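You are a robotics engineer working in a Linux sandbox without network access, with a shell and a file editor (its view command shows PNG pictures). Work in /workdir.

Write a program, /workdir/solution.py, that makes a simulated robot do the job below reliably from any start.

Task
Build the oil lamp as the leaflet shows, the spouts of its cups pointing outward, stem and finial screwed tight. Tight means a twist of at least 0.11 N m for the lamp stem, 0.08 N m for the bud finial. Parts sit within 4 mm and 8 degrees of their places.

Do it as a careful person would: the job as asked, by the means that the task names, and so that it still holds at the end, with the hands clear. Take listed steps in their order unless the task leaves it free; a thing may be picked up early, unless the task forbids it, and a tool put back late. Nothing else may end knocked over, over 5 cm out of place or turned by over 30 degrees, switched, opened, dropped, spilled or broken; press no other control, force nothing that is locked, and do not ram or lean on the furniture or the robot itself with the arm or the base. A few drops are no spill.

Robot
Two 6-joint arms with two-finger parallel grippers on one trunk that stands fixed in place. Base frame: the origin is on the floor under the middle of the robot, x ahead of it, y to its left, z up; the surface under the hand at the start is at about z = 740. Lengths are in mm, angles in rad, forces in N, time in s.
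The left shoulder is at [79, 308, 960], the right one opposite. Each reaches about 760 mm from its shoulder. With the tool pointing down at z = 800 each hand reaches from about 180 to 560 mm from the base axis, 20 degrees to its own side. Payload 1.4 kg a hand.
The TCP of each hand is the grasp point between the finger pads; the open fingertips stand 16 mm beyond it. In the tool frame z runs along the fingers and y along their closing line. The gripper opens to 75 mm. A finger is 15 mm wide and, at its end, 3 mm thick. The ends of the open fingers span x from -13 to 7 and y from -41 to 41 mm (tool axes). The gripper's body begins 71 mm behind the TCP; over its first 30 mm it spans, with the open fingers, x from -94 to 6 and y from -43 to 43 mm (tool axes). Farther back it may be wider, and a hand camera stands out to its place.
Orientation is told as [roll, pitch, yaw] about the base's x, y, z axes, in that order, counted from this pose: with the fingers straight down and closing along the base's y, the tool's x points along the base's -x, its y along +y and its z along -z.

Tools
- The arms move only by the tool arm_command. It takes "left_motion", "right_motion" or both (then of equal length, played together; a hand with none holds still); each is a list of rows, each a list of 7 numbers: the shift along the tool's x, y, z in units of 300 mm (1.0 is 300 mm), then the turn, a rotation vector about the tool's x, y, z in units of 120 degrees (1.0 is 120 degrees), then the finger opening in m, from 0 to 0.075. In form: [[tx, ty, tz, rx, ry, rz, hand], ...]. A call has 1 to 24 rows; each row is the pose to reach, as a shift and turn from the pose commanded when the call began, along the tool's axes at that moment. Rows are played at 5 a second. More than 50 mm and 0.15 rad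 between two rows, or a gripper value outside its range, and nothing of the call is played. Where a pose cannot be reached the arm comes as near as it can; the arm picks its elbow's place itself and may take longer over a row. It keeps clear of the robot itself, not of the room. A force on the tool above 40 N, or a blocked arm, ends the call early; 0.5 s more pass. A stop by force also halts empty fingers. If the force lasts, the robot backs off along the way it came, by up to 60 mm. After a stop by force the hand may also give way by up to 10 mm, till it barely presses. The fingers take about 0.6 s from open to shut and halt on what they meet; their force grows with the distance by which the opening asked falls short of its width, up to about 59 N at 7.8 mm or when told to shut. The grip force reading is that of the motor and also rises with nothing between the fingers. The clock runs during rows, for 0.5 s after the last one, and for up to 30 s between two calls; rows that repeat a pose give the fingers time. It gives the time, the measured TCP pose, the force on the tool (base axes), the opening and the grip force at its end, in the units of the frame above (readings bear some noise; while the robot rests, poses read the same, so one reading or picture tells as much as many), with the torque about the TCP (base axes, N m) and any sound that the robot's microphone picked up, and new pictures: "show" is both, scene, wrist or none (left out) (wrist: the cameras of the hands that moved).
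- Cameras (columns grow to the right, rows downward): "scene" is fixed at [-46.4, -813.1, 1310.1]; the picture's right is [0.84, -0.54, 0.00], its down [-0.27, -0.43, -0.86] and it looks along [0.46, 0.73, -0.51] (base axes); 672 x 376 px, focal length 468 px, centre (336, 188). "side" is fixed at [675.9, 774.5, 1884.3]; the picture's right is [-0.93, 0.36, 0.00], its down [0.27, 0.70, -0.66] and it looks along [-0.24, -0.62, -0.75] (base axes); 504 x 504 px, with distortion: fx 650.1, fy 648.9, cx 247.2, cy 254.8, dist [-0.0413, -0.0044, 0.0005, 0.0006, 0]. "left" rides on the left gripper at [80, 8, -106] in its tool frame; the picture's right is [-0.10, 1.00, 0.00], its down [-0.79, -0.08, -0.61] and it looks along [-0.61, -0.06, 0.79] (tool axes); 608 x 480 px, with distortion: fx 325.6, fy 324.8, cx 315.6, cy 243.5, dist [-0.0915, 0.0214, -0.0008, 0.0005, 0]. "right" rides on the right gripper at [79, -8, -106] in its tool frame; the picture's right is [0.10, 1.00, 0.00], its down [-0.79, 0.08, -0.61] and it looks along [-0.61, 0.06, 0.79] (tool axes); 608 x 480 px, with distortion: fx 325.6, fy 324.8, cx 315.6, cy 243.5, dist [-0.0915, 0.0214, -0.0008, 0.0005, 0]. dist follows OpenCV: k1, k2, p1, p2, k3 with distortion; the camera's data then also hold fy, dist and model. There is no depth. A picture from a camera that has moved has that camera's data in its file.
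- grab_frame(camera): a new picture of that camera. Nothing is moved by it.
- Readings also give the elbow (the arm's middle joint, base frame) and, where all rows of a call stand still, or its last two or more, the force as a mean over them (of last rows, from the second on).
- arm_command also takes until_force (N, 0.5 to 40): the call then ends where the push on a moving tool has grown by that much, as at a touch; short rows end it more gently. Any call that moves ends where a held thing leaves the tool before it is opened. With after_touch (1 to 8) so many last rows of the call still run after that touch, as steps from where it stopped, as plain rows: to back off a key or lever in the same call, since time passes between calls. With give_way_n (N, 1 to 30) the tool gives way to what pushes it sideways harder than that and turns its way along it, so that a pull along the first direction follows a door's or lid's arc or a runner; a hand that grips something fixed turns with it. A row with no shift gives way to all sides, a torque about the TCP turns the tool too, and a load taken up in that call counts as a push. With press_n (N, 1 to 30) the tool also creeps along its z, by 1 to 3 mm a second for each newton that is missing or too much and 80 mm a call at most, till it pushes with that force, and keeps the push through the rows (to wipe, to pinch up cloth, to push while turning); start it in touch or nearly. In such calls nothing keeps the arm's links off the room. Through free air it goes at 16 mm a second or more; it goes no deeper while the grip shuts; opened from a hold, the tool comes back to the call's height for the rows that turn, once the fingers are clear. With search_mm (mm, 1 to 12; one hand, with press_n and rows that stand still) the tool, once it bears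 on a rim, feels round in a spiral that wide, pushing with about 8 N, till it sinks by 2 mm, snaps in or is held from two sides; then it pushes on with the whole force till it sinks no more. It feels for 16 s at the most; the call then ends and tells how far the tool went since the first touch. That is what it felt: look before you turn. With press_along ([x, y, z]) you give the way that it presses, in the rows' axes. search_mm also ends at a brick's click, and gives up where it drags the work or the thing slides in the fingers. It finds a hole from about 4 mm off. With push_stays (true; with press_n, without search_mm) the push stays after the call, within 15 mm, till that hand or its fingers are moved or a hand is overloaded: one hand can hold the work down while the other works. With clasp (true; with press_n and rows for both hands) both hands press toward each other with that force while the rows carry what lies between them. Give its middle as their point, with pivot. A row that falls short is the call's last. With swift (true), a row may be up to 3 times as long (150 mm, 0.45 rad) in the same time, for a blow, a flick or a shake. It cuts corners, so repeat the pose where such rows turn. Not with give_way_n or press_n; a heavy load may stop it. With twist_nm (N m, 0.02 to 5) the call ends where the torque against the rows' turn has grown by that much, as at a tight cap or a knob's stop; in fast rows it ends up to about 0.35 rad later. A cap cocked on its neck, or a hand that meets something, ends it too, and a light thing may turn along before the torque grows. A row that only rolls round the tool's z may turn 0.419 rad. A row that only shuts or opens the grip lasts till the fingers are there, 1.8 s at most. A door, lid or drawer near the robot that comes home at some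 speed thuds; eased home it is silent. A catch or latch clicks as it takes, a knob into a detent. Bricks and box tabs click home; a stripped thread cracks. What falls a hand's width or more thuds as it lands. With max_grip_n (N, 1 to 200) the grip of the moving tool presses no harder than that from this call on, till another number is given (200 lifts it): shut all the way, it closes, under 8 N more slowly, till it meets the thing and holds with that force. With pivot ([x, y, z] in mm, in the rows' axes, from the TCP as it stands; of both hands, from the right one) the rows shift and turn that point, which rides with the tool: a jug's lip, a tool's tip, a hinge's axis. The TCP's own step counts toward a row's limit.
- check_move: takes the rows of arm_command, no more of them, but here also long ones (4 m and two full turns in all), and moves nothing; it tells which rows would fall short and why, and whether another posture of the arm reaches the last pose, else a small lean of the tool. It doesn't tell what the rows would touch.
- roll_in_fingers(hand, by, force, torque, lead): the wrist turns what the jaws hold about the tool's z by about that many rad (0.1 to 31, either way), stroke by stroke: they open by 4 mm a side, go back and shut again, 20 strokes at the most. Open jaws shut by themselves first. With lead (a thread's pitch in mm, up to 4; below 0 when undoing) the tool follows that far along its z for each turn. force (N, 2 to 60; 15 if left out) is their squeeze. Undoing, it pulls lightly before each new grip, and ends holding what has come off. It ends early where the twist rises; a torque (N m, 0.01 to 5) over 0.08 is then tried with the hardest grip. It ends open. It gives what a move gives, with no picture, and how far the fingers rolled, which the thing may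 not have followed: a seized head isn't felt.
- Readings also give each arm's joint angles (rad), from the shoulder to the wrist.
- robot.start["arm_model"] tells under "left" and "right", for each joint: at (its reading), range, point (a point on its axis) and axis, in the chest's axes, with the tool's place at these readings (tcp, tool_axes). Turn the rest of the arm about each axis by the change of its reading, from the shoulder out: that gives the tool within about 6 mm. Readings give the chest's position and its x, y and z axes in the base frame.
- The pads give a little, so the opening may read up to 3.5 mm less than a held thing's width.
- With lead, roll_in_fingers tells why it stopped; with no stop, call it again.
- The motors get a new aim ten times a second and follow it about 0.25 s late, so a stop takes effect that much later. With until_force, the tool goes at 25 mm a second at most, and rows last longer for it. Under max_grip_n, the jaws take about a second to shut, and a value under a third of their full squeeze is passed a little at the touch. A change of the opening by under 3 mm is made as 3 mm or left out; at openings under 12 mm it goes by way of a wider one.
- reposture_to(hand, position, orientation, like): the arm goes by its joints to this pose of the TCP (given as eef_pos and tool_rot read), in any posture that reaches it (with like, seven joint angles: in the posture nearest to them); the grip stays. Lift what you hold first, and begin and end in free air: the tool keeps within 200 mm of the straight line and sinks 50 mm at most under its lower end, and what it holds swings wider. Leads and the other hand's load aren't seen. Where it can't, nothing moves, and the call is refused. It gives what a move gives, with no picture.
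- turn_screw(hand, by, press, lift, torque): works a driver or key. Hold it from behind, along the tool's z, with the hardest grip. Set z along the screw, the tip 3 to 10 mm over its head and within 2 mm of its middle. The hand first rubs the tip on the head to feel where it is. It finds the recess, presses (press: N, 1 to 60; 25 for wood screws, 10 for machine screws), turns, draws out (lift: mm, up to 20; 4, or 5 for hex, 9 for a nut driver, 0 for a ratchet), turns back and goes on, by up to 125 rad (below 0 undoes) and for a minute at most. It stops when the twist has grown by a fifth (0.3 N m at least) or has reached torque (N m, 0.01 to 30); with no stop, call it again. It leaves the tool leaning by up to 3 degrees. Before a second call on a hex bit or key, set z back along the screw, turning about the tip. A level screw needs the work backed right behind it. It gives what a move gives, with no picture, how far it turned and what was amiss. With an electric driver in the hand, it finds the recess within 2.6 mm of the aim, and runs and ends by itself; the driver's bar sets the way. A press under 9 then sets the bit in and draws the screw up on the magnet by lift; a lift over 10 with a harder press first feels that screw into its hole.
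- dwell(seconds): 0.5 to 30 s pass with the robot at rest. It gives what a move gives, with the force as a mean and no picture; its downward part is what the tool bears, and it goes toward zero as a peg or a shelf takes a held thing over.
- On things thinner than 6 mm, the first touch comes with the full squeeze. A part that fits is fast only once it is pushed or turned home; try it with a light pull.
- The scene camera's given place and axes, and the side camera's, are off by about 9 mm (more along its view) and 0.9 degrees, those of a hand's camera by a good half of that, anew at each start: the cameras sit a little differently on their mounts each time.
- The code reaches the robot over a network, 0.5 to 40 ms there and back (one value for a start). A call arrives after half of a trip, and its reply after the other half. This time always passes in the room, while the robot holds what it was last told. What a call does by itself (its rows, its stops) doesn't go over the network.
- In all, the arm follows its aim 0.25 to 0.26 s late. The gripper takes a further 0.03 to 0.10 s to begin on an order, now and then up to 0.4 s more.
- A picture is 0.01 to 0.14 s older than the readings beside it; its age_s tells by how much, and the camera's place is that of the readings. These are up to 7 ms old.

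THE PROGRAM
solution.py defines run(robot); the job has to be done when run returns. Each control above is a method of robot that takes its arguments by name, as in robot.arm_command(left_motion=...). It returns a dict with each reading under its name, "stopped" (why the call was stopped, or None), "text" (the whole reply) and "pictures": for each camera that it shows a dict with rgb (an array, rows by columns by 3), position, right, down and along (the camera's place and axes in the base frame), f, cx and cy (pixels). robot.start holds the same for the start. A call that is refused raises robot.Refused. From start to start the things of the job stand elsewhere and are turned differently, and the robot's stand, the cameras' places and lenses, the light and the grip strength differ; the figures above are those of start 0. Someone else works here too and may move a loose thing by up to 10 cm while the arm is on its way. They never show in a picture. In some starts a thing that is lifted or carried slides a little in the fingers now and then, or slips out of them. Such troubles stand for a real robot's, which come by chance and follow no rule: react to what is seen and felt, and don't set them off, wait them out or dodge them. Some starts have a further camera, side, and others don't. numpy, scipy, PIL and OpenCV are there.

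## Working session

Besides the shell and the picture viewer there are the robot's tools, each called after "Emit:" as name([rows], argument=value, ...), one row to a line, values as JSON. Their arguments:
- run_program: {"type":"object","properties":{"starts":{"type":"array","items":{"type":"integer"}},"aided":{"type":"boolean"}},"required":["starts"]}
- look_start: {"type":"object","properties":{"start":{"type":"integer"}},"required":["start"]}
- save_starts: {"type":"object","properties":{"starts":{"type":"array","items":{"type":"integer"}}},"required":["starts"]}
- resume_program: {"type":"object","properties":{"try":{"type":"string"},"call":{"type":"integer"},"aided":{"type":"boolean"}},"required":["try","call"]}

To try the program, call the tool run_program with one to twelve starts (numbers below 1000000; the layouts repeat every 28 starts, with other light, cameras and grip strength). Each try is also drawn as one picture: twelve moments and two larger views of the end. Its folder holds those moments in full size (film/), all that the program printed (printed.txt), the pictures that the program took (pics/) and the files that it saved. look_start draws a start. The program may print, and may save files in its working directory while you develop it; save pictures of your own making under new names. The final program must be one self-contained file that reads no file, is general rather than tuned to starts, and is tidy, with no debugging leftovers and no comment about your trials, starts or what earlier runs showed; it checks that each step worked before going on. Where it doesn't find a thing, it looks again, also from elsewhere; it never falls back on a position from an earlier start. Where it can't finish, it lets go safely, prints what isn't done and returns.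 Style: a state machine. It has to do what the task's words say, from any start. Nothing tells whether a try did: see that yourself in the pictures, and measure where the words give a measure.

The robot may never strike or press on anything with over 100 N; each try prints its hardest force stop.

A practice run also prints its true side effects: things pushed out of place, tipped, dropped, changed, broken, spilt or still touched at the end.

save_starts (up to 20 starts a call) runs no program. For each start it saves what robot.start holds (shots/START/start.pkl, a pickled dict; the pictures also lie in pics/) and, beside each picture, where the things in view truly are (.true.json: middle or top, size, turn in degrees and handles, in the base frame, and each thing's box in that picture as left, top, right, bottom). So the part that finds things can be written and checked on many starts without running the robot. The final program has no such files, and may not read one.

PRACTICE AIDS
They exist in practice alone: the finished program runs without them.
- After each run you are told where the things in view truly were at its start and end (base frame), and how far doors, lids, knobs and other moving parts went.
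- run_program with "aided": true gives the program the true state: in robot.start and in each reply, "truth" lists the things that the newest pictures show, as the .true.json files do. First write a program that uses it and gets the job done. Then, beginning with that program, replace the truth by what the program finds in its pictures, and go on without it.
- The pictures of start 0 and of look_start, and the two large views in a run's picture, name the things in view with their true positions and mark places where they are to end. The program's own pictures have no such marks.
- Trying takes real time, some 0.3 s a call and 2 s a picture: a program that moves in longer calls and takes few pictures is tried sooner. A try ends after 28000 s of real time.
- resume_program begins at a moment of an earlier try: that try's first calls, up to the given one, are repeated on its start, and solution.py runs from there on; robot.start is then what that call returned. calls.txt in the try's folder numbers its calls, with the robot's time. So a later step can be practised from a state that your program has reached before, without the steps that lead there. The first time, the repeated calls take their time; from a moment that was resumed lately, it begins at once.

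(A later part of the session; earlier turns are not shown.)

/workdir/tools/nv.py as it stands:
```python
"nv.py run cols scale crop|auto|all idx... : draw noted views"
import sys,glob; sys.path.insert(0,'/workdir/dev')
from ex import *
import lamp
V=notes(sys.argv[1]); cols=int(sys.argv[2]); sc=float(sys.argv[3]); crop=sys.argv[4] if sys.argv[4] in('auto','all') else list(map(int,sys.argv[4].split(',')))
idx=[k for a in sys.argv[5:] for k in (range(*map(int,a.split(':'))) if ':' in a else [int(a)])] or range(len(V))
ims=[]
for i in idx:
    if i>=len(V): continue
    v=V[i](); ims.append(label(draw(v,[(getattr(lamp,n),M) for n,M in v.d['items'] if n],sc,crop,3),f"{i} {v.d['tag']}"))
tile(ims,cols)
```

```bash
cd /workdir; sed -n '/^137s plan cup/,$p' runs/062_start418/out.txt | grep -v "moving" | cut -c1-170 | head -150
```

```text
137s plan cup [ 703.21 -190.73  756.22] right False 0.00 3.24 inf 0.00 0.00
137s STATE pick
137s examine#274 cup 0.51 [2.17 5.56 1.37][ 0.28 -1.09 -0.92]
138s retilt#275 cup 0.51 0.60 [ 705.7  -191.69  752.62] 62.72 0.33
138s replan [0.85 1.  5.33][11.83 0.36 -3.39] 0.24 1.41
138s STATE choose
138s STATE plan
139s plan cup [ 705.7  -191.69  752.62] right False 0.00 3.17 inf 0.00 0.01
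139s STATE pick
139s examine#276 cup 0.62 [-0.01 0.76 0.18][-0.09 0.03 0.02]
140s refind#277 cup 0.56 123 [-0.57 0.03 0.15][-0.14 -0.21 -0.05]
140s at grasp [-1.06 -0.53 0.07][ 0.25 -0.33 -0.05] [-8.5, -2.1, 1.6]
140s grip 42.90
140s held#278 0.53 0.57 124 [-2.28 0.74 2.35][-0.64 2.6 -4.24]
140s STATE lay_down
141s set down cup right [ 420.66 -205.34  759.94] 65.59 11.18 61
lay_down: stopped in row 10 (right hand): the held thing left the tool; the commanded pose is now the measured one
141s STATE recover
the cup has fallen
144s lamp#279 0.52 1456 [-0.52 1.6 -0.5 ][ 0.36 0.25 -0.03]
147s lamp#280 0.58 1462 [-1.23 -0.03 -0.99][-0.07 -0.21 0.24]
147s fitted#281 cup 1 0.16 85 [-0.16 -0.41 -0.13][ 0.32 0.14 -0.05]
147s fitted#282 cup 4 0.84 97 [0.48 0.39 0.51][-0.02 0.95 0.04]
147s spout [  0.   -36.31 -44.53 -28.07]
147s fitted#283 cup 2 0.58 132 [-0.79 -0.78 1.16][ 0.43 -0.04 -0.38]
147s spout [  0.   -23.34 -24.03 -18.01]
147s fitted#284 cup 0 0.63 137 [0.18 0.11 0.62][-0.41 0.43 -0.02]
147s spout [  0.   -25.91 -20.74 -32.86]
147s fitted#285 cup 3 0.77 125 [-0.01 -0.28 0.81][-0.52 -0.32 0.27]
147s spout [  0.   -33.82 -24.28 -41.34]
147s STATE choose
147s STATE search
149s retilt#286 cup 0.26 0.33 [434.93 -17.36 769.62] 36.62 -144.43
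149s part#287 cup 0.33 [434.93 -17.36 769.62] 36.62 -145.81 210.28
149s explored#288 right 1089.59 1376.97 39 [0, 0, 0, 1, 0, 0]
151s retilt#289 cup 0.23 0.27 [ 568.65 -259.13  760.27] 37.95 109.48
151s part#290 cup 0.23 [ 567.45 -249.98  766.95] 61.88 124.37 1329.54
151s explored#291 right 329.03 1160.14 33 [0, 0, 0, 1, 0, 0]
151s explored#292 left 166.40 704.21 22 [0, 0, 0, 1, 0, 0]
152s retilt#293 dish 0.43 0.83 [347.41 -22.99 757.74] 22.95 -145.79
152s part#294 dish 0.83 [347.41 -22.99 757.74] 22.95 -176.24 297.66
152s explored#295 left 146.73 505.18 18 [0, 0, 0, 1, 0, 0]
152s explored#296 left 116.70 464.13 26 [0, 0, 0, 1, 0, 0]
155s retilt#297 cup 0.29 0.30 [ 566.84 -255.59  755.16] 42.13 89.94
155s part#298 cup 0.29 [ 561.06 -249.83  764.19] 53.74 148.74 1298.47
155s explored#299 right 116.99 198.02 15 [0, 0, 0, 1, 0, 0]
156s part#300 dish 0.69 [ 511.03 -155.25  759.89] 0.27 -179.89 4498.79
157s part#301 dish 0.69 [ 511.02 -155.26  759.9 ] 0.27 -179.91 4498.79
158s part#302 dish 0.69 [ 511.03 -155.25  759.89] 0.28 -179.96 4498.79
161s retilt#303 cup 0.36 0.37 [ 559.83 -252.1   760.89] 66.61 21.97
161s part#304 cup 0.36 [ 559.77 -252.44  762.1 ] 58.07 95.93 1213.81
161s explored#305 right 64.37 460.93 42 [0, 0, 0, 1, 0, 0]
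161s gone#306 dish [347.41 -22.99 757.74]
162s part#307 dish 0.68 [ 509.99 -154.64  760.64] 0.06 179.37 5233.86
162s explored#308 right 383.16 108.66 12 [0, 0, 0, 1, 0, 0]
166s retilt#309 cup 0.45 0.54 [429.08 -90.38 768.61] 24.23 -109.54
166s part#310 cup 0.54 [429.08 -90.38 768.61] 24.23 -27.78 171.69
166s explored#311 left 31.55 51.82 14 [0, 0, 0, 0, 0, 0]
166s STATE choose
166s STATE plan
168s plan cup [429.08 -90.38 768.61] right False 0.00 3.01 2.10 0.00 0.03
168s STATE pick
168s examine#312 cup 0.20 [-6.24 11.15 3.67][-0.44 -3.46 -6.47]
170s retilt#313 cup 0.20 0.47 [422.75 -76.92 778.16] 52.64 149.70
170s replan [-21.37 15.99  5.54][ 41.37 37.62 -27.12] 0.00 inf
170s STATE choose
170s STATE plan
170s uncover 6.21 1.57 -126.00 [  2.49 121.88   0.  ]
170s STATE turn
170s stroke stem left 3.30 0.38 1.00
171s lamp#314 0.55 1583 [ 0.46 -1.3 -2.25][-0.42 0.47 0.14]
171s at grasp [ 0.04 -1.34 1.1 ][0.18 0.19 0.08] [-0.9, 0.2, 1.1]
171s grip 22.20
171s swept [0.04, -0.22, 0.43] [2.5, -2.8, -3.9]
177s lamp#315 0.53 1637 [ 3.25 -1.62 1.02][-0.31 -0.62 5.17]
177s turned -132.00 [ 0.6  -2.82 -0.  ] -123.81 [ 0.93 -6.84  1.68]
177s STATE choose
177s STATE plan
179s plan cup [422.75 -76.92 778.16] right False 0.00 3.69 0.07 0.37 0.20
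179s STATE pick
179s route 5 3 12
180s examine#316 cup 0.00 [ 0.09 -1.02 0.69][ 1.3 -0.11 -0.86]
181s retilt#317 cup 0.00 0.00 [427.01 -74.4  779.58] 66.60 -30.41
pick: the cup is not where it was
181s STATE recover
184s lamp#318 0.51 1447 [-3.4  2.42 1.48][ 0.52 0.62 -0.23]
186s lamp#319 0.53 1495 [ 0.25 -2.57 -0.61][0.04 0.17 0.49]
186s fitted#320 cup 1 0.06 175 [-0.01 0.18 0.13][-0.4  0.29 -0.06]
186s fitted#321 cup 4 0.63 158 [0.4 0.48 0.4 ][-0.89 1.14 -0.77]
186s spout [  0.   -35.32 -24.51 -28.62]
187s fitted#322 cup 2 0.47 87 [ 0.44 -1.16 0.48][0.39 1.73 0.07]
187s spout [  0.   -10.85 -11.71 -12.93]
187s fitted#323 cup 0 0.89 73 [ 0.1 -0.09 0.35][-0.06 0.01 0.01]
187s spout [  0.    -3.73 -26.07 -30.05]
187s fitted#324 cup 3 0.62 116 [0.19 0.07 0.36][0.04 0.28 0.17]
187s spout [  0.   -23.08 -24.85  -7.88]
187s STATE choose
187s STATE search
187s explored#325 right 950.69 3155.31 63 [0, 0, 0, 1, 0, 0]
189s retilt#326 cup 0.22 0.28 [ 575.27 -258.22  761.15] 51.27 -150.56
189s part#327 cup 0.28 [ 575.27 -258.22  761.15] 51.27 -145.15 1337.87
189s explored#328 right 920.45 2653.13 55 [0, 0, 0, 1, 0, 0]
189s explored#329 left 320.13 1509.28 32 [0, 0, 0, 1, 0, 0]
189s retilt#330 finial 0.27 0.28 [461.65 -40.41 759.51] 91.10 -45.55
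189s part#331 finial 0.27 [461.11 -43.09 760.61] 90.16 132.19 123.13
189s explored#332 left 220.22 1085.73 30 [0, 0, 0, 1, 0, 0]
190s explored#333 left 143.22 941.28 30 [0, 0, 0, 1, 0, 0]
192s retilt#334 cup 0.28 0.25 [ 566.59 -254.4   760.74] 49.36 106.83
192s part#335 cup 0.28 [ 561.   -250.43  764.15] 54.53 147.19 1296.33
192s explored#336 right 92.07 742.62 19 [0, 0, 0, 1, 0, 0]
192s explored#337 right 133.07 583.57 23 [0, 0, 0, 1, 0, 0]
195s retilt#338 cup 0.34 0.33 [ 560.13 -261.02  775.77] 66.39 79.39
195s part#339 cup 0.34 [ 559.66 -266.07  772.65] 79.27 -103.39 1305.49
195s explored#340 right 53.14 538.41 19 [0, 0, 0, 1, 0, 0]
196s explored#341 right 43.28 440.30 24 [0, 0, 0, 1, 0, 0]
199s retilt#342 cup 0.35 0.36 [ 566.35 -263.3   757.21] 27.33 94.42
199s part#343 cup 0.35 [ 564.74 -262.44  766.75] 43.94 -92.72 1296.31
199s explored#344 right 19.19 510.59 26 [0, 0, 0, 1, 0, 0]
202s retilt#345 cup 0.40 0.33 [498.97 -58.43 765.53] 45.39 100.24
202s part#346 cup 0.40 [498.15 -59.98 764.78] 64.24 145.33 547.79
202s explored#347 right 57.84 449.65 29 [0, 0, 0, 0, 0, 0]
202s STATE choose
202s STATE plan
202s uncover 13.44 4.07 -36.00 [-70.67  98.96   0.  ]
202s STATE turn
203s stroke stem left 3.30 0.29 1.00
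203s lamp#348 0.54 1504 [ 0.93 0.83 -2.1 ][-0.44 -0.49 0.07]
203s at grasp [-0.03 -0.76 1.74][-0.21 -0.08 -0.03] [-0.3, 0.4, 1.4]
203s grip 22.20
203s swept [-0.05, -0.05, 0.49] [-5.7, 3.9, -5.6]
206s lamp#349 0.54 1544 [ 3.06 1.36 -0. ][ 0.11 -0.61 0.73]
206s turned -42.00 [-1.79  3.5  -0.  ] -37.70 [4.72 3.21 0.75]
206s STATE choose
206s STATE plan
208s plan cup [498.15 -59.98 764.78] right False 0.00 3.11 2.64 0.00 0.11
208s STATE pick
208s route 12 3 9
208s examine#350 cup 0.04 [12.74 11.05 0.1 ][ 1.47 -2.24 -1.34]
210s retilt#351 cup 0.04 0.34 [472.24 -54.42 775.03] 60.68 154.67
pick: the cup is not where it was
210s STATE recover
212s lamp#352 0.51 1400 [-5.32 0.33 2.81][-0.16 0.59 -0.33]
215s lamp#353 0.51 1579 [ 1.75 -2.49 -0.01][-0.16 0.2  0.5 ]
215s fitted#354 cup 1 0.07 163 [-0.1 -0.27 -0.27][ 0.14 -0.55 -0.06]
215s fitted#355 cup 4 0.57 106 [-0.02 0.52 -0.43][-0.25 1.76 0.4 ]
215s spout [  0.   -14.86 -10.11  -9.87]
215s fitted#356 cup 2 0.68 156 [-0.03 0.18 0.49][ 0.17 0.75 -0.06]
215s spout [  0.   -28.01 -39.51 -34.61]
215s fitted#357 cup 0 0.66 176 [ 0.04 -0.14 0.91][-0.65 0.19 0.1 ]
215s spout [  0.   -31.77 -36.62 -39.12]
```

View /workdir/runs/062_start418/film.png

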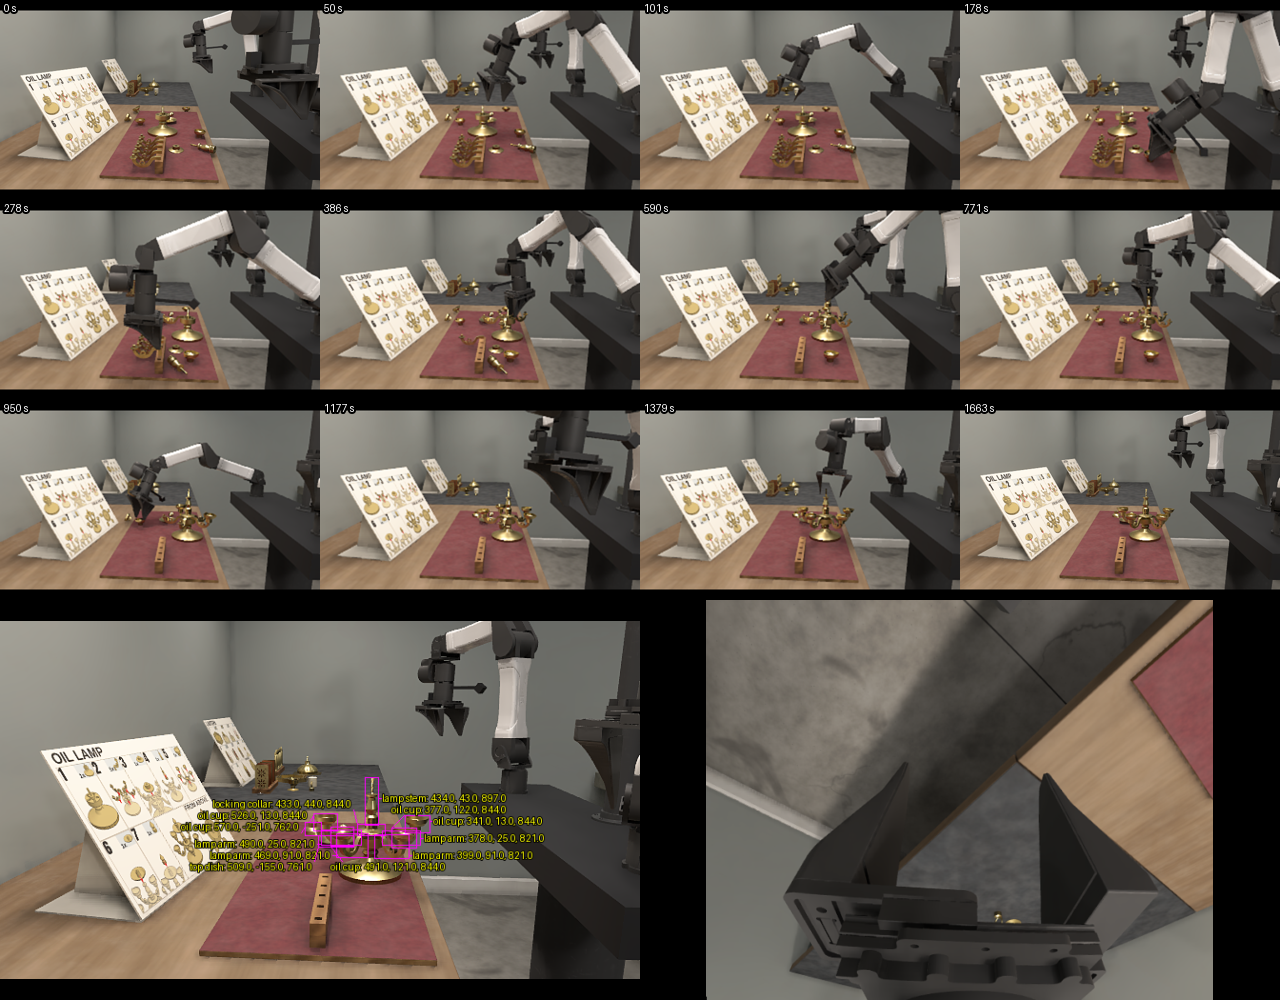

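```bash
cd /workdir; python tools/nv.py 062_start418 6 3 auto 276 278 290 298 304 327 335 339 343; cp tmp/a.png tmp/b.png; sed -n '/^146s set down cup/,$p' runs/062_start395/out.txt | grep "part#\|gone\|STATE search" | cut -c1-170 | head -50
```

```text
153s STATE search
155s part#303 cup 0.33 [578.21 436.47 760.92] 60.55 -179.73 1102.89
157s part#306 cup 0.21 [572.52 451.29 756.32] 60.94 168.15 1245.01
159s part#309 cup 0.38 [574.93 450.32 745.32] 0.08 10.09 1170.91
162s part#312 cup 0.28 [582.93 455.71 757.57] 65.15 141.62 1327.04
165s part#317 cup 0.35 [576.78 441.78 754.86] 73.30 131.21 1251.56
165s part#321 finial 0.50 [452.4   20.05 758.92] 90.17 -126.76 291.74
166s part#323 finial 0.50 [452.44  20.06 758.89] 89.99 134.74 291.74
167s part#325 finial 0.50 [452.44  20.04 758.91] 90.03 -93.28 291.74
168s part#332 cup 0.49 [513.19  97.9  760.87] 13.05 0.13 289.44
178s STATE search
181s part#352 cup 0.34 [576.05 443.55 754.61] 73.26 129.12 1257.31
183s part#355 cup 0.28 [583.61 452.95 757.16] 64.77 141.10 1321.13
186s part#358 cup 0.30 [570.93 443.68 760.19] 119.20 -75.50 1247.66
188s part#361 cup 0.25 [570.68 446.31 758.57] 41.21 -124.93 1198.39
191s part#369 cup 0.24 [568.73 453.7  756.52] 27.09 165.72 1261.79
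196s part#372 cup 0.52 [454.83  22.4  771.45] 100.88 -69.41 330.63
222s STATE search
223s part#391 finial 0.20 [335.14  78.09 758.88] 90.14 105.41 125.74
225s part#397 cup 0.37 [577.57 442.93 752.32] 74.56 131.77 1255.48
227s part#400 cup 0.32 [584.5  439.42 755.87] 34.97 -96.82 1326.47
231s part#407 cup 0.36 [569.49 442.61 762.97] 77.64 -172.75 1189.56
234s part#417 cup 0.25 [570.74 438.72 764.91] 123.48 -85.08 1249.16
237s part#422 cup 0.34 [570.67 437.25 753.21] 62.17 141.96 1159.43
```

View /workdir/tmp/b.png

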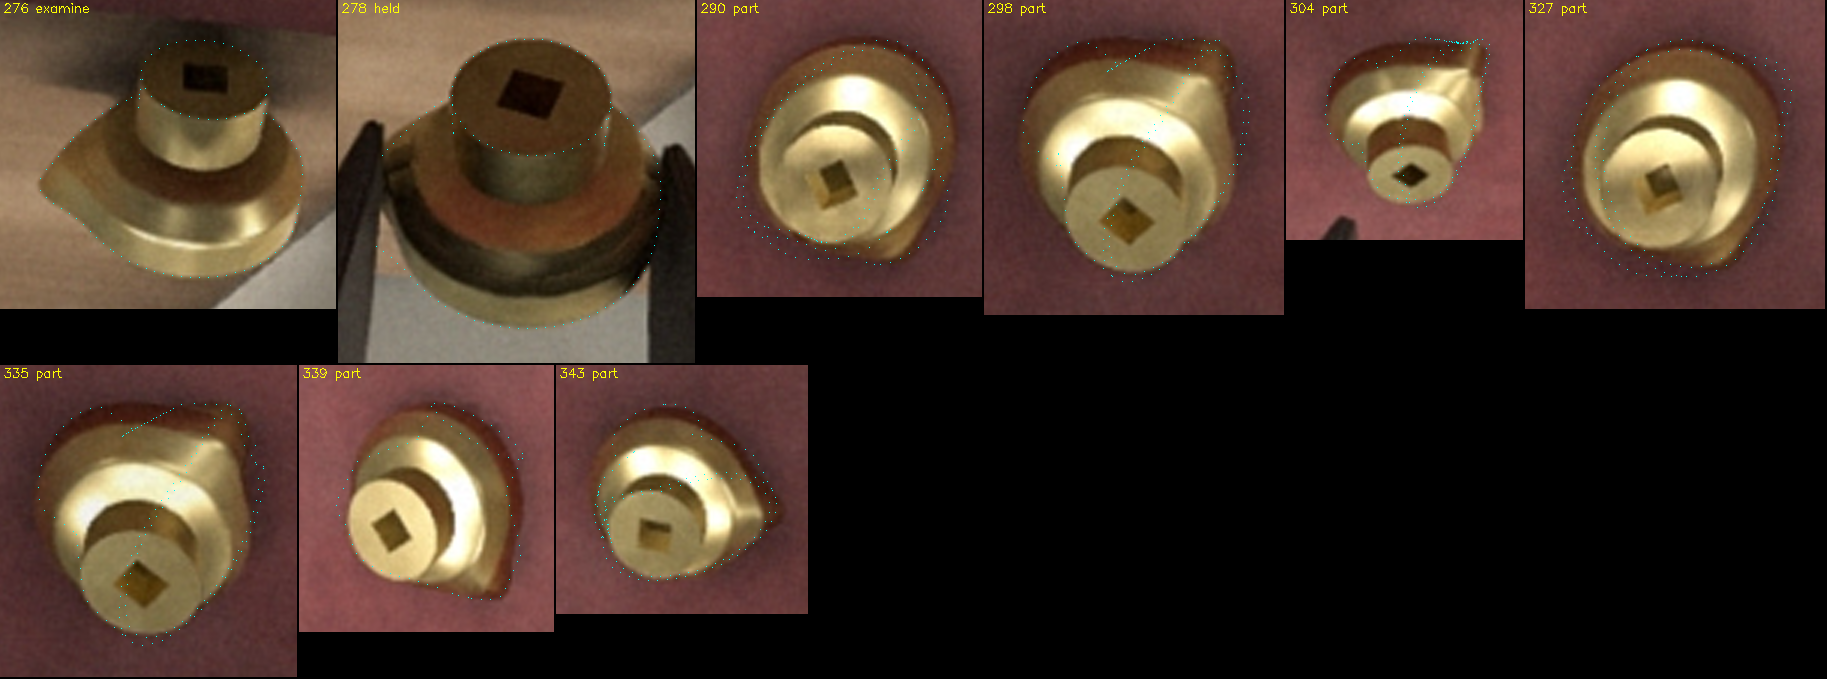

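```bash
cd /workdir; cat src/27_kinds*; sed -n 30,56p src/25_parts*
```

```text
# ---------------------------------------------------------------------------------------------
# How each kind of part lies, is held and is seated
# ---------------------------------------------------------------------------------------------

DOWN = np.diag([-1.0, 1.0, -1.0, 1.0])
ROLLS = np.arange(-180, 180, 15) * DEG
BRASS_WEIGHT = 8.3e-5


def standing(place):
    """Pose of the base on the board, from its place (x, y, turn)."""
    return shift(place * [1, 1, 0] + BOARD * Z) @ spin(place[..., 2])


def place_of(pose):
    return np.r_[apply(pose, 70 * Z)[:2], heading(pose[:3, 0])]


def hold(point, pitch, beyond):
    """Tool pose in a part's frame, leaning toward -x, with the fingertips so far beyond the point.

    The camera is on the tool's lower side where the pitch (in degrees) is above 0, else on its upper side.
    """
    return shift(point) @ spin(np.pi * (pitch < 0)) @ turn(-pitch * DEG * Y) @ DOWN @ shift(1.5, 0, beyond - 16)


def holds_above(point, width, drop, pitches):
    """Holds whose lowest fingertip corner stays that far under the point: (pose, width, cost in fitting)."""
    return [(hold(point, p, min(drop, (drop - 6.3 * abs(np.sin(p * DEG))) / np.cos(p * DEG))), width, (p / 25) ** 2)
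            for p in pitches]


def holds_across(point, width, pitches):
    """Holds on a part that lies on its side.

    The steeper ones serve only to lay it elsewhere. A camera on the upper side looks along the part and sees it badly.
    """
    return [(hold(point, side * p, 6.5), width, cost if p < 50 else np.inf)
            for p in pitches for side, cost in ((1, 1.5), (-1, 7))]


def pan_holds():
    """Holds across an arm's pan, for an arm that lies on its side or stands far off."""
    slants = [(90, side * p) for p in (32, 39, 46, 62, 78, 100) for side in (1, -1)] + [(30, 51), (30, 56)]
    return [(shift(PEG_AT, 0, 4.6) @ spin(way * azimuth * DEG) @ hold((0, 0, 0), p, 7), 22,
             2.5 if abs(p) < 50 else np.inf) for azimuth, p in slants for way in (1, -1)]


def tipped(*leans):
    return turn(np.multiply.outer(leans, Y) * DEG)


class Kind:
    """A kind of part: its seats on the lamp, how it may lie, and the holds that the fingers can take on it.

    From the mouth of its seat the part's tip sinks by depth, of which thread is screwed; below home it is in.
    Rests are the turns in which it can be set down, and falls those in which it may be found besides.
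    Rolls are the turns of a hold round the part's axis, with their costs; without them the part is round.
    The waist is the height of a place on the axis that can be gripped from any side while the part lies.
    """

    def __init__(self, name, shape, holds, seats=(), depth=0, thread=0, tip=(0, 0, 0), rests=(), falls=(), rolls=None,
                 waist=None):
        self.name, self.shape, self.waist = name, shape, waist
        self.seats, self.rests, self.falls = (np.reshape(poses, (-1, 4, 4)) for poses in (seats, rests, falls))
        self.count, self.depth, self.thread, self.tip = len(self.seats), depth, thread, np.array(tip, float)
        self.home = min(thread + 3, (thread + depth) / 2)
        self.holds, self.widths, self.hold_costs = map(np.array, zip(*holds))
        self.round = rolls is None
        self.rolls, self.roll_costs = (ROLLS, 0 * ROLLS) if self.round else map(np.array, rolls)
        self.grasps = spin(self.rolls)[None] @ self.holds[:, None]
        self.balls = np.insert(thinned(shape.skin, 10), 3, 4, axis=1)
        self.weight = abs(np.linalg.det(shape.points[shape.faces]).sum()) / 6 * BRASS_WEIGHT

    def tip_offset(self, pose):
        """How far the tip is from its place, for a pose in the seat's frame."""
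        return apply(pose, self.tip) - self.tip

    def resting(self, turns, spots):
        """Poses with these turns in which the part's middle is over the spots and it touches their level."""
        lowest = (turns[..., 2, :3] @ self.shape.points.T).min(-1)
        middle = apply(turns, self.shape.centre)
        return shift(spots - middle * [1, 1, 0] - lowest[..., None] * Z) @ turns


PITCHES, STEEP, ACROSS = (0, 5, 10, 15, 20, 25, 30, 38), (0, 8, 16, 24, 32, 42), (40, 44, 48, 70, 90, 110, 122)
BASES = Kind("base", BASE, holds_above((0, 0, 70), 60, 8, PITCHES + (46,)))
ARMS = Kind("arm", ARM, holds_above((5.5, 0, 6), 8.2, 4.5, PITCHES + (46,)) + pan_holds(),
            spin(SLOTS) @ shift(SLOT_RADIUS, 0, HUB_TOP), 15.4, tip=(0, 0, -15.5),
            rests=[*tipped(-2.5) @ turn(np.outer([1, -1], X) * 78.5 * DEG), *tipped(-10)], rolls=([0.0], [0.0]))
COLLARS = Kind("collar", COLLAR, holds_above((0, 0, 14), 25, 7.5, PITCHES + (-15, -30, 46)), shift(0, 0, 86.8), 26.2,
               rests=tipped(0), falls=tipped(180))
STEMS = Kind("stem", STEM, holds_above((0, 0, 29), 23.6, 10, STEEP) + holds_across((0, 0, 29), 23.6, ACROSS),
             shift(0, 0, 102.8), 10.2, 4, rests=tipped(0, 92.7), waist=29)
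CUPS = Kind("cup", CUP,
            holds_above((0, 0, 24), 42, 11, PITCHES + (-15, -30, -38)) + holds_across((0, 0, 23), 42, (48, 65, 90)),
            ARMS.seats @ ON_PEG, 8.6, rests=tipped(0, 62),
            falls=[*tipped(62) @ spin(np.array([-45, 45, -100, 100, 180]) * DEG), *tipped(180)],
            rolls=(ROLLS, 0.3 * np.sin(ROLLS) ** 2 + 8 * np.sin(ROLLS) ** 8), waist=21)
DISHES = Kind("dish", DISH, holds_above((0, 0, 18), 18.3, 11, PITCHES + (-15, -30, 46)), shift(0, 0, 160), 32.8,
              rests=tipped(0), falls=tipped(165))
FINIALS = Kind("finial", FINIAL, holds_above((0, 0, 17), 22, 13, STEEP) + holds_across((0, 0, 21), 22, ACROSS),
               shift(0, 0, 184), 8.6, 5.5, rests=tipped(0, 90), waist=21)
# The ways in which the finial can come to rest in the dish: pointing out, at a slant, along the rim, or upright.
IN_DISH = spin(ROLLS)[:, None] @ np.array(
    [shift(radius, 0, height) @ spin(slant * DEG) @ turn(lean * DEG * Y) @ shift(0, 0, -15)
     for radius, height, slant, lean in ((26, 19, 0, 74), (25, 17, 45, 78), (25, 17, -45, 78), (21, 16, 90, 90),
                                         (21, 16, -90, 90), (21, 19, 0, 0))])
LEANS = np.array([spin(k * 2 * np.pi / count) @ tipped(lean)[0]
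                  for lean, count in ((0, 1), (22, 6), (45, 10), (68, 12)) for k in range(count)])
SLANTS = spin(ROLLS)[:, None] @ np.array([hold((0, 0, 0), p, 6.5) for p in (-43, -36, -25, 0, 25, 36, 43, 46, 48)])
LEAFLET_ORDER = (ARMS, COLLARS, STEMS, CUPS, DISHES, FINIALS)


@functools.lru_cache(64)
def gripper_balls(opening):
    """Balls (x, y, z, radius) that fill the gripper, its camera and the wrist."""
    balls = []
    for z in (14, 8, 1, -8, -19, -32, -47, -58):
        _, front, back, thick, relief = (np.interp(z, FINGER[:, 0], column) for column in FINGER.T)
        radius = max(thick / 2, 2)
        count = int((front - back) / (2 * radius + 4)) + 1
        for x, r in np.linspace([front - radius, radius], [back + min(radius, 4), min(radius, 4)], count + 1):
            balls += [(x, side * (opening / 2 + relief + r), z, r) for side in (1, -1)]
    balls += [(x, y, -87, 20) for x in (-76, -44, -12) for y in (-36, 0, 36)]
    balls += [(-44, 0, -125, 36), (-44, 0, -180, 38), (-44, 0, -235, 50), (15, 0, -120, 14), (48, 0, -120, 14),
              (87, 0, -116, 21)]
    return np.array(balls)

    scroll = lathe([(4.2, -4.1), (7.6, -4.1), (7.6, 4.1), (4.2, 4.1), (4.2, -4.1)], 20)
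    return Shape([bar, (apply(shift(47.3, 0, -10) @ turn(X * np.pi / 2), scroll[0]), scroll[1]),
                  lathe([(0, 1.6), (5, 1.6), (11, 3.6), (11, PAN_TOP), (0, PAN_TOP)], 24, (PEG_AT, 0, 0)),
                  block(PEG_AT - 3.25, PEG_AT + 3.25, 3.25, PAN_TOP, PEG_TOP), block(-4.7, 4.9, 3.9, -15.5, 0.5)])


def cup_shape():
    """The spout points along x."""
    angles = np.r_[np.arange(-40, 40, 5), np.arange(40, 320, 10)] * DEG
    spout = 7.5 * np.exp(-(wrap(angles) / (17.6 * DEG)) ** 2)
    profile = [(0.01, 0, 0), (10.75, 0, 0), (10.75, 8.2, 0), (20.25, 18.1, 0.36), (21, 27, 1), (19.3, 27, 1),
               (18.55, 19.1, 0.36), (14, 15, 0), (0.01, 15, 0)]
    return Shape([loft([(r + part * spout)[:, None] * toward(angles) + z * Z for r, z, part in profile])])


def finger_shape(opening):
    points, faces = loft([np.array([[back, 0, z], [front, 0, z], [front, thick, z], [back, min(thick, 6), z]])
                          + Y * (opening / 2 + relief) for z, front, back, thick, relief in FINGER], cap=True)
    return Shape([(points, faces), (points * [1, -1, 1], faces[:, ::-1])], crease=60, brass=False)


BASE, ARM, CUP = base_shape(), arm_shape(), cup_shape()
COLLAR = Shape([lathe([(4.3, 0), (26.2, 0), (26.2, 2.7), (12.9, 5.4), (12.2, 16), (4.3, 16), (4.3, 0)])])
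DISH = Shape([lathe([(3.1, 0), (24, 0), (42.1, 12.8), (27, 4), (9.7, 2.9), (8.9, 24), (3.1, 24), (3.1, 0)], 48)])
STEM = Shape([lathe([(0, 0), (12.9, 0), (12.9, 14.1), (8, 17.7), (11.8, 28), (11.8, 30.3), (6.9, 46.1), (6.8, 51.1),
                     (10.9, 54), (10.9, 57.2), (2.6, 57.2), (2.6, 88.8), (1.8, 89.7), (0, 89.7)], 24)])
FINIAL = Shape([lathe([(0, 0), (11, 0), (11, 10.9), (6.4, 13.2), (6.4, 14.6), (10.8, 22.3), (10.8, 25.2), (0.3, 43),
```

```bash
cd /workdir; cat src/60_handling*
```

```text
# ---------------------------------------------------------------------------------------------
# Picking up and setting down
# ---------------------------------------------------------------------------------------------

PLAY = 14.0
DETOUR = 2.0
HEADROOM = 65.0
PADS = shift(0, 0, 8)
SLIDES = np.array([turn(tilt, 12 * Z) @ shift(0, 0, far) for far in range(0, 29, 7)
                   for tilt in (0 * X, 0.35 * X, -0.35 * X, 0.55 * Y, -0.55 * Y)])


class Grasp(namedtuple("Grasp", "cost hand part pose width skew", defaults=[0])):
    """A hand's way to take a part: the tool's pose in the part's frame, the part's width there, and how askew it is."""

    @property
    def opening(self):
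        return self.width + PLAY + 30 * self.skew


class Handling(Looking):
    """Takes parts up, and lays them elsewhere till a hand can hold them as their fitting needs."""

    def __init__(self, robot):
        super().__init__(robot)
        self.vain_looks, self.rest_spots, self.cramped = [], [], 0

    def neighbours(self, part):
        """Shapes that may hide some of a loose or held part."""
        return self.bench.shapes(part, *(other for other in self.bench.loose if norm(other.middle - part.middle) > 110))

    def examine(self, view, part):
        """Looks closely at a loose part, which may have been mistaken or moved; gives what lies there."""
        others = self.bench.shapes(part)
        found = self.judge(view, part.kind, part.pose, others, 6)
        note("examine", view, [(part.kind.shape, found.pose)], part.kind.name, found.merit, step_of(inv(part.pose) @ found.pose))  #DEV
        self.bench.loose.remove(part)
        found = self.retilt(view, found, others)
        if found.merit < (SEEN if part.kind is ARMS else PLAIN):
            unknown = view.materials.hidden | grown(view.silhouette(others), 3)
            expected = view.silhouette([(part.kind.shape, part.pose)])
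            metal = grown(grown(view.materials.metal & ~unknown, -1), 1) & grown(expected, 50)
            pieces = [blob for blob in blobs(metal, 60) if (blob & expected).any()]
            other = pieces and self.recognise(view, np.any(pieces, 0), unknown, others, True)
            if other: note("anew", view, [(other.kind.shape, other.pose)], other.kind.name, other.merit, other.middle, lean_of(other.pose) / DEG)  #DEV
            if other and other.merit > found.merit + 0.04:
                found = other
        change = inv(part.pose) @ found.pose
        agrees = found.kind is part.kind and norm(found.middle - part.middle) < 9 and lean_of(change) < 9 * DEG
        if found.merit < SEEN - 0.1 * agrees:
            raise Interrupted(f"the {part.kind.name} is not where it was")
        self.enlist(found)
        return found

    def refind(self, view, part):
        """Corrects the pose of a part that is about to be gripped."""
        if part not in self.bench.loose:
            return self.see_lamp(view, 3)
        modes = upright_freedom(part.pose, part.kind.shape.centre, 1.5, [0.015, 0.015, 0.03])
        found = fit(view, part.kind.shape, part.pose, modes, self.neighbours(part), 2)
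        note("refind", view, [(part.kind.shape, found.pose)], part.kind.name, found.score, found.count, step_of(inv(part.pose) @ found.pose))  #DEV
        if found.score < min(SEEN - 0.05, 0.7 * part.merit) - 0.03 * min(len(self.vain_looks) - 1, 4):
            raise Interrupted(f"the {part.kind.name} is not where it was")
        part.pose = found.pose

    def tool_for(self, grasp, back=0):
        return self.bench.pose_of(grasp.part) @ grasp.pose @ shift(0, 0, -back)

    def approach(self, grasp):
        """Brings the open fingers to just before a part, and gives the view from there."""
        grasp.hand.asked = min(grasp.opening + 12, OPEN)
        self.travel(grasp.hand, self.tool_for(grasp, 42), hold=2)
        return grasp.hand.look()

    def close_on(self, grasp):
        hand = grasp.hand
        hand.asked = min(grasp.opening, OPEN)
        hand.line(self.tool_for(grasp, 18), 12, hold=2)
        self.refind(hand.look(), grasp.part)
        hand.line(self.tool_for(grasp, 8), 5)
        loose_arm = grasp.part.kind is ARMS and grasp.part in self.bench.loose
        sunk = np.clip(self.bench.grounding(grasp.part)[2, 3], 0, 3.5) if loose_arm else 0
        hand.line(self.tool_for(grasp, sunk - 1.2), 4, touching=True)
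        note("at grasp", None, [], step_of(inv(self.tool_for(grasp)) @ hand.tool), hand.reading("contact_force"))  #DEV
        if norm((hand.tool - self.tool_for(grasp))[:3, 3]) > (14 if grasp.part in self.bench.loose else 7):
            hand.synced = False
            raise Interrupted(f"something keeps the fingers from the {grasp.part.kind.name}")
        self.shut(grasp)

    def shut(self, grasp):
        opening = grasp.hand.grip(0)
        note("grip", None, [], opening)  #DEV
        if not grasp.width - 5 - 15 * grasp.skew < opening < grasp.opening - 5:
            raise Interrupted(f"the fingers missed the {grasp.part.kind.name}")

    def lift(self, grasp):
        """Takes up what the fingers have closed on, and looks how it sits in them."""
        hand, part = grasp.hand, grasp.part
        held = inv(hand.tool) @ part.pose
        hand.part, hand.width, hand.held = part, grasp.width, shift(0, -apply(held, grasp.pose[:3, 3])[1], 0) @ held
        self.bench.loose.remove(part)
        hand.line(shift(0, 0, max(32, part.kind.depth + 8)) @ hand.tool, 8, hold=2)
        self.check_grip(hand)
        self.see_held(hand.look())

    def see_held(self, view):
        """Finds how the part sits in the fingers, even if it has slid, pivoted or been squared by them."""
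        hand = view.hand
        part, shape = hand.part, hand.part.kind.shape
        part.pose, pad = view.tool @ hand.held, inv(hand.held) @ PADS
        others, axis = self.neighbours(part), hand.held[:3, 2]
        found = fit(view, shape, part.pose, freedom([1.5, 0.7, 1.5], [0.02, 0.04, 0.03], pad), others, 2)
        squarings = np.outer([0.5, 1] * bool(abs(axis[1]) > 0.15), np.arcsin(axis[1]) * unit(np.cross(Y, axis)))
        pivots = turn(np.r_[np.outer([0, -0.25, 0.25], Y), squarings], 9 * Z)
        for slips, sideways, margin in ((pivots, 0.04, 0.04), (SLIDES, 0.12, 0.1)):
            fits = [fit(view, shape, view.tool @ held, freedom([4, 1, 4], [sideways, 0.2, 0.06], inv(held) @ PADS),
                        others, 3) for held in slips @ hand.held]
            merits = [each.score * min(each.count / max(found.count, 1), 1) ** 0.3 for each in fits]
            wide = fits[np.argmax(merits)]  #DEV
            found = fits[np.argmax(merits)] if max(merits) > found.score + margin else found
            if found.score > SEEN - 0.05:
                break
        note("held", view, [(shape, found.pose)], found.score, wide.score, found.count, step_of(inv(part.pose @ pad) @ found.pose @ pad))  #DEV
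        hand.held, hand.match = inv(view.tool) @ found.pose, found.score

    def let_go(self, hand):
        """Opens the fingers and draws them back, as far as the arm can."""
        hand.part = None
        hand.grip(max(hand.asked, hand.reading("opening") + PLAY + 2))
        hand.sync()
        way = hand.tool @ shift(np.outer(np.arange(0, 43, 6), -Z))
        hand.line(way[np.cumprod(hand.joints_for(way[1:])[1] > 0).sum()], 10, hold=2)

    def taking(self, hand, part, tools, openings, obstacles):
        """Cost of taking up a part at these tool poses; those that have failed before cost more."""
        eyes = (tools @ shift(0, 0, -30) @ hand.mount())[..., :3, 3]
        return (effort(hand, self.bench.grounding(part) @ tools, openings, obstacles)
                + blindness(eyes, part.middle, obstacles) + sum(norm(eyes - eye) < 50 for eye in self.vain_looks))

    def pick_efforts(self, part, obstacles):
        """Cost of each hand, hold and roll for taking up a part."""
        kind = part.kind
        tools, openings = part.pose @ kind.grasps, kind.widths[:, None] + PLAY
        return np.array([self.taking(hand, part, tools, openings, obstacles) for hand in self.hands]) + kind.roll_costs

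    def skew_grasps(self, part, fitting):
        """Each hand's best makeshift grasp for laying a part elsewhere: askew across it, or by its ends."""
        kind, obstacles = part.kind, self.bench.obstacles(part)
        for hand in self.hands if kind.waist else []:
            poses = (inv(part.pose) @ shift(apply(part.pose, kind.waist * Z)) @ SLANTS).reshape(-1, 4, 4)
            endwise = (abs(poses[:, 2, 1]) > 0.97) & (kind is FINIALS)
            skews = np.where(endwise, norm(poses[:, :2, 1]), abs(poses[:, 2, 1]))
            widths = np.where(endwise, np.ptp(kind.shape.points[:, 2]), kind.widths[0])
            costs = self.taking(hand, part, part.pose @ poses, widths + PLAY + 5 * np.round(6 * skews), obstacles)
            costs += np.where(skews < 0.75, 8 * skews ** 2 + endwise * (3 + 20 * skews ** 2), np.inf)
            best = costs.argmin()
            yield Grasp(costs[best] + 1 + DETOUR + fitting.min(), hand, part, poses[best], widths[best], skews[best])

    def fitting_efforts(self, kind, bench):
        """Cost of each hand, hold and roll for bringing a part to the best of the free seats."""
        seats = np.array([bench.seat_pose(kind, seat) for seat in bench.free_seats(kind)])
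        tools, obstacles = seats[:, None, None] @ kind.grasps, bench.obstacles()
        costs = np.array([effort(hand, tools, kind.widths[:, None] + PLAY, obstacles, HEADROOM).min(0)
                          for hand in self.hands])
        return (costs.min(-1, keepdims=True) if kind.round else costs) + kind.hold_costs[:, None]

    def best_grasp(self, parts, costs):
        """The cheapest of the grasps whose costs are given for each part, hand, hold and roll."""
        which, side, hold, roll = np.unravel_index(costs.argmin(), costs.shape)
        kind = parts[which].kind
        return Grasp(costs.min(), self.hands[side], parts[which], kind.grasps[hold, roll], kind.widths[hold])

    def free_spots(self, kind, obstacles):
        """Places on the board with room for a part; close to the lamp only once room has run short."""
        size = norm(kind.shape.points[:, :2] - kind.shape.centre[:2]).max()
        spots = apply(self.bench.board, np.mgrid[-150:151:10, -360:361:10, :1].reshape(3, -1).T)
        beside_lamp = norm(spots - self.bench.site) > size + (70 if self.cramped else 125)
        spots = spots[self.bench.on_board(spots, max(size + 8, 30)) & beside_lamp]
        room = obstacles.tree.query(spots + 12 * Z)[0] - size
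        return thinned(spots[np.argsort(-room)[:(room > 16).sum()]], 50)

    def crowding(self, kind, poses, obstacles):
        """Cost of resting poses that leave little room round the part."""
        points = apply(poses, kind.balls[::2, :3])
        room = obstacles.tree.query(points, distance_upper_bound=40)[0].min(-1)
        fits = (room > 14) & self.bench.on_board(points, 6).all(-1)
        return np.where(fits, 0.3 * (1 - np.minimum(room, 40) / 40), np.inf)

    def roadmap(self, part, fitting):
        """Values of resting poses and of holds, given what each hand and hold costs in fitting the part.

        Gives the poses (spot, rest, direction), the cost that is left from each, and the cost that is
        left for each hand and hold where the part is set down at least once more, if need be just as it is held.
        """
        kind, obstacles = part.kind, self.bench.obstacles(part, later=not self.cramped)
        rests = kind.rests[:1] if kind is CUPS else kind.rests
        poses = kind.resting(DIRECTIONS[None] @ rests[:, None], self.free_spots(kind, obstacles)[:, None, None])
        costs = np.stack([effort(hand, poses[..., None, :, :] @ kind.holds, kind.widths + PLAY, obstacles)
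                          for hand in self.hands], -2)
        if kind is not ARMS:
            costs[:, 0] = costs[:, 0].min(1, keepdims=True)
        crowding = self.crowding(kind, poses, obstacles)
        onward = np.full(fitting.shape, np.inf)
        for _ in range(4):
            left = crowding + (costs + np.minimum(fitting, onward)).min((-1, -2))
            onward = DETOUR + (costs + left[..., None, None]).min((0, 1, 2), initial=np.inf)
        return poses, left, onward.clip(max=40)

    def best_rest(self, hand, fitting):
        """The resting pose for the held part that serves best for what is still to be done with it."""
        part, kind, obstacles = hand.part, hand.part.kind, self.bench.obstacles(later=not self.cramped)

        def bother(poses):
            tools = poses @ inv(hand.held)
            camera_room = obstacles.tree.query((tools @ hand.mount())[..., :3, 3], distance_upper_bound=45)[0]
            return (effort(hand, tools, hand.width + PLAY, obstacles) + self.crowding(kind, poses, obstacles)
                    + 2 * (camera_room < 45) + norm(tools[..., :3, 3] - hand.tool[:3, 3]) / 2000
                    + sum(0.7 * (norm(poses[..., :3, 3] - spot) < 70) for spot in self.rest_spots))

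        poses, left, onward = self.roadmap(part, fitting)
        spots = apply(poses, kind.shape.centre)[..., None, :] * [1, 1, 0] + BOARD * Z
        rolls = np.zeros(1) if kind is ARMS else np.array([0.5, -0.5]) * np.pi - heading(inv(hand.held)[:3, 1])
        poses = kind.resting(frame(poses[..., None, :3, :3]) @ spin(rolls), spots)
        costs = bother(poses) + np.minimum(left, 20)[..., None]
        choices = list(zip(costs.ravel(), poses.reshape(-1, 4, 4)))
        if costs.min(initial=np.inf) > 6:
            as_held = kind.resting(DIRECTIONS[:, None] @ frame((hand.tool @ hand.held)[:3, :3]), spots[:, 0, 0, 0])
            for poses, costs in zip(as_held, bother(as_held)):
                for k in np.argsort(costs)[:min(4, np.isfinite(costs).sum())]:
                    left = self.pick_efforts(Part(kind, poses[k]), obstacles) + np.minimum(fitting, onward)[..., None]
                    choices.append((costs[k] + min(left.min(), 20) + 2, poses[k]))
        cost, pose = min(choices, key=lambda choice: choice[0], default=(np.inf, None))
        if not np.isfinite(cost):
            self.cramped += 1
            raise Interrupted(f"no room to set the {kind.name} down")
        note("set down", None, [], kind.name, hand.name, pose[:3, 3], lean_of(pose) / DEG, cost, len(spots))  #DEV
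        return pose

    def set_down(self, hand, fitting):
        part, pose = hand.part, self.best_rest(hand, fitting)
        self.rest_spots.append(pose[:3, 3])
        self.travel(hand, shift(0, 0, 28) @ pose @ inv(hand.held))
        self.see_held(hand.look())
        hand.line(shift(0, 0, -5) @ pose @ inv(hand.held), 5, hold=2, touching=True)
        self.check_grip(hand)
        part.pose = hand.tool @ hand.held
        note("down", None, [], step_of(inv(pose) @ part.pose), hand.reading("contact_force"))  #DEV
        self.bench.loose.append(part)
        self.let_go(hand)
        self.examine(hand.look(), part)
```

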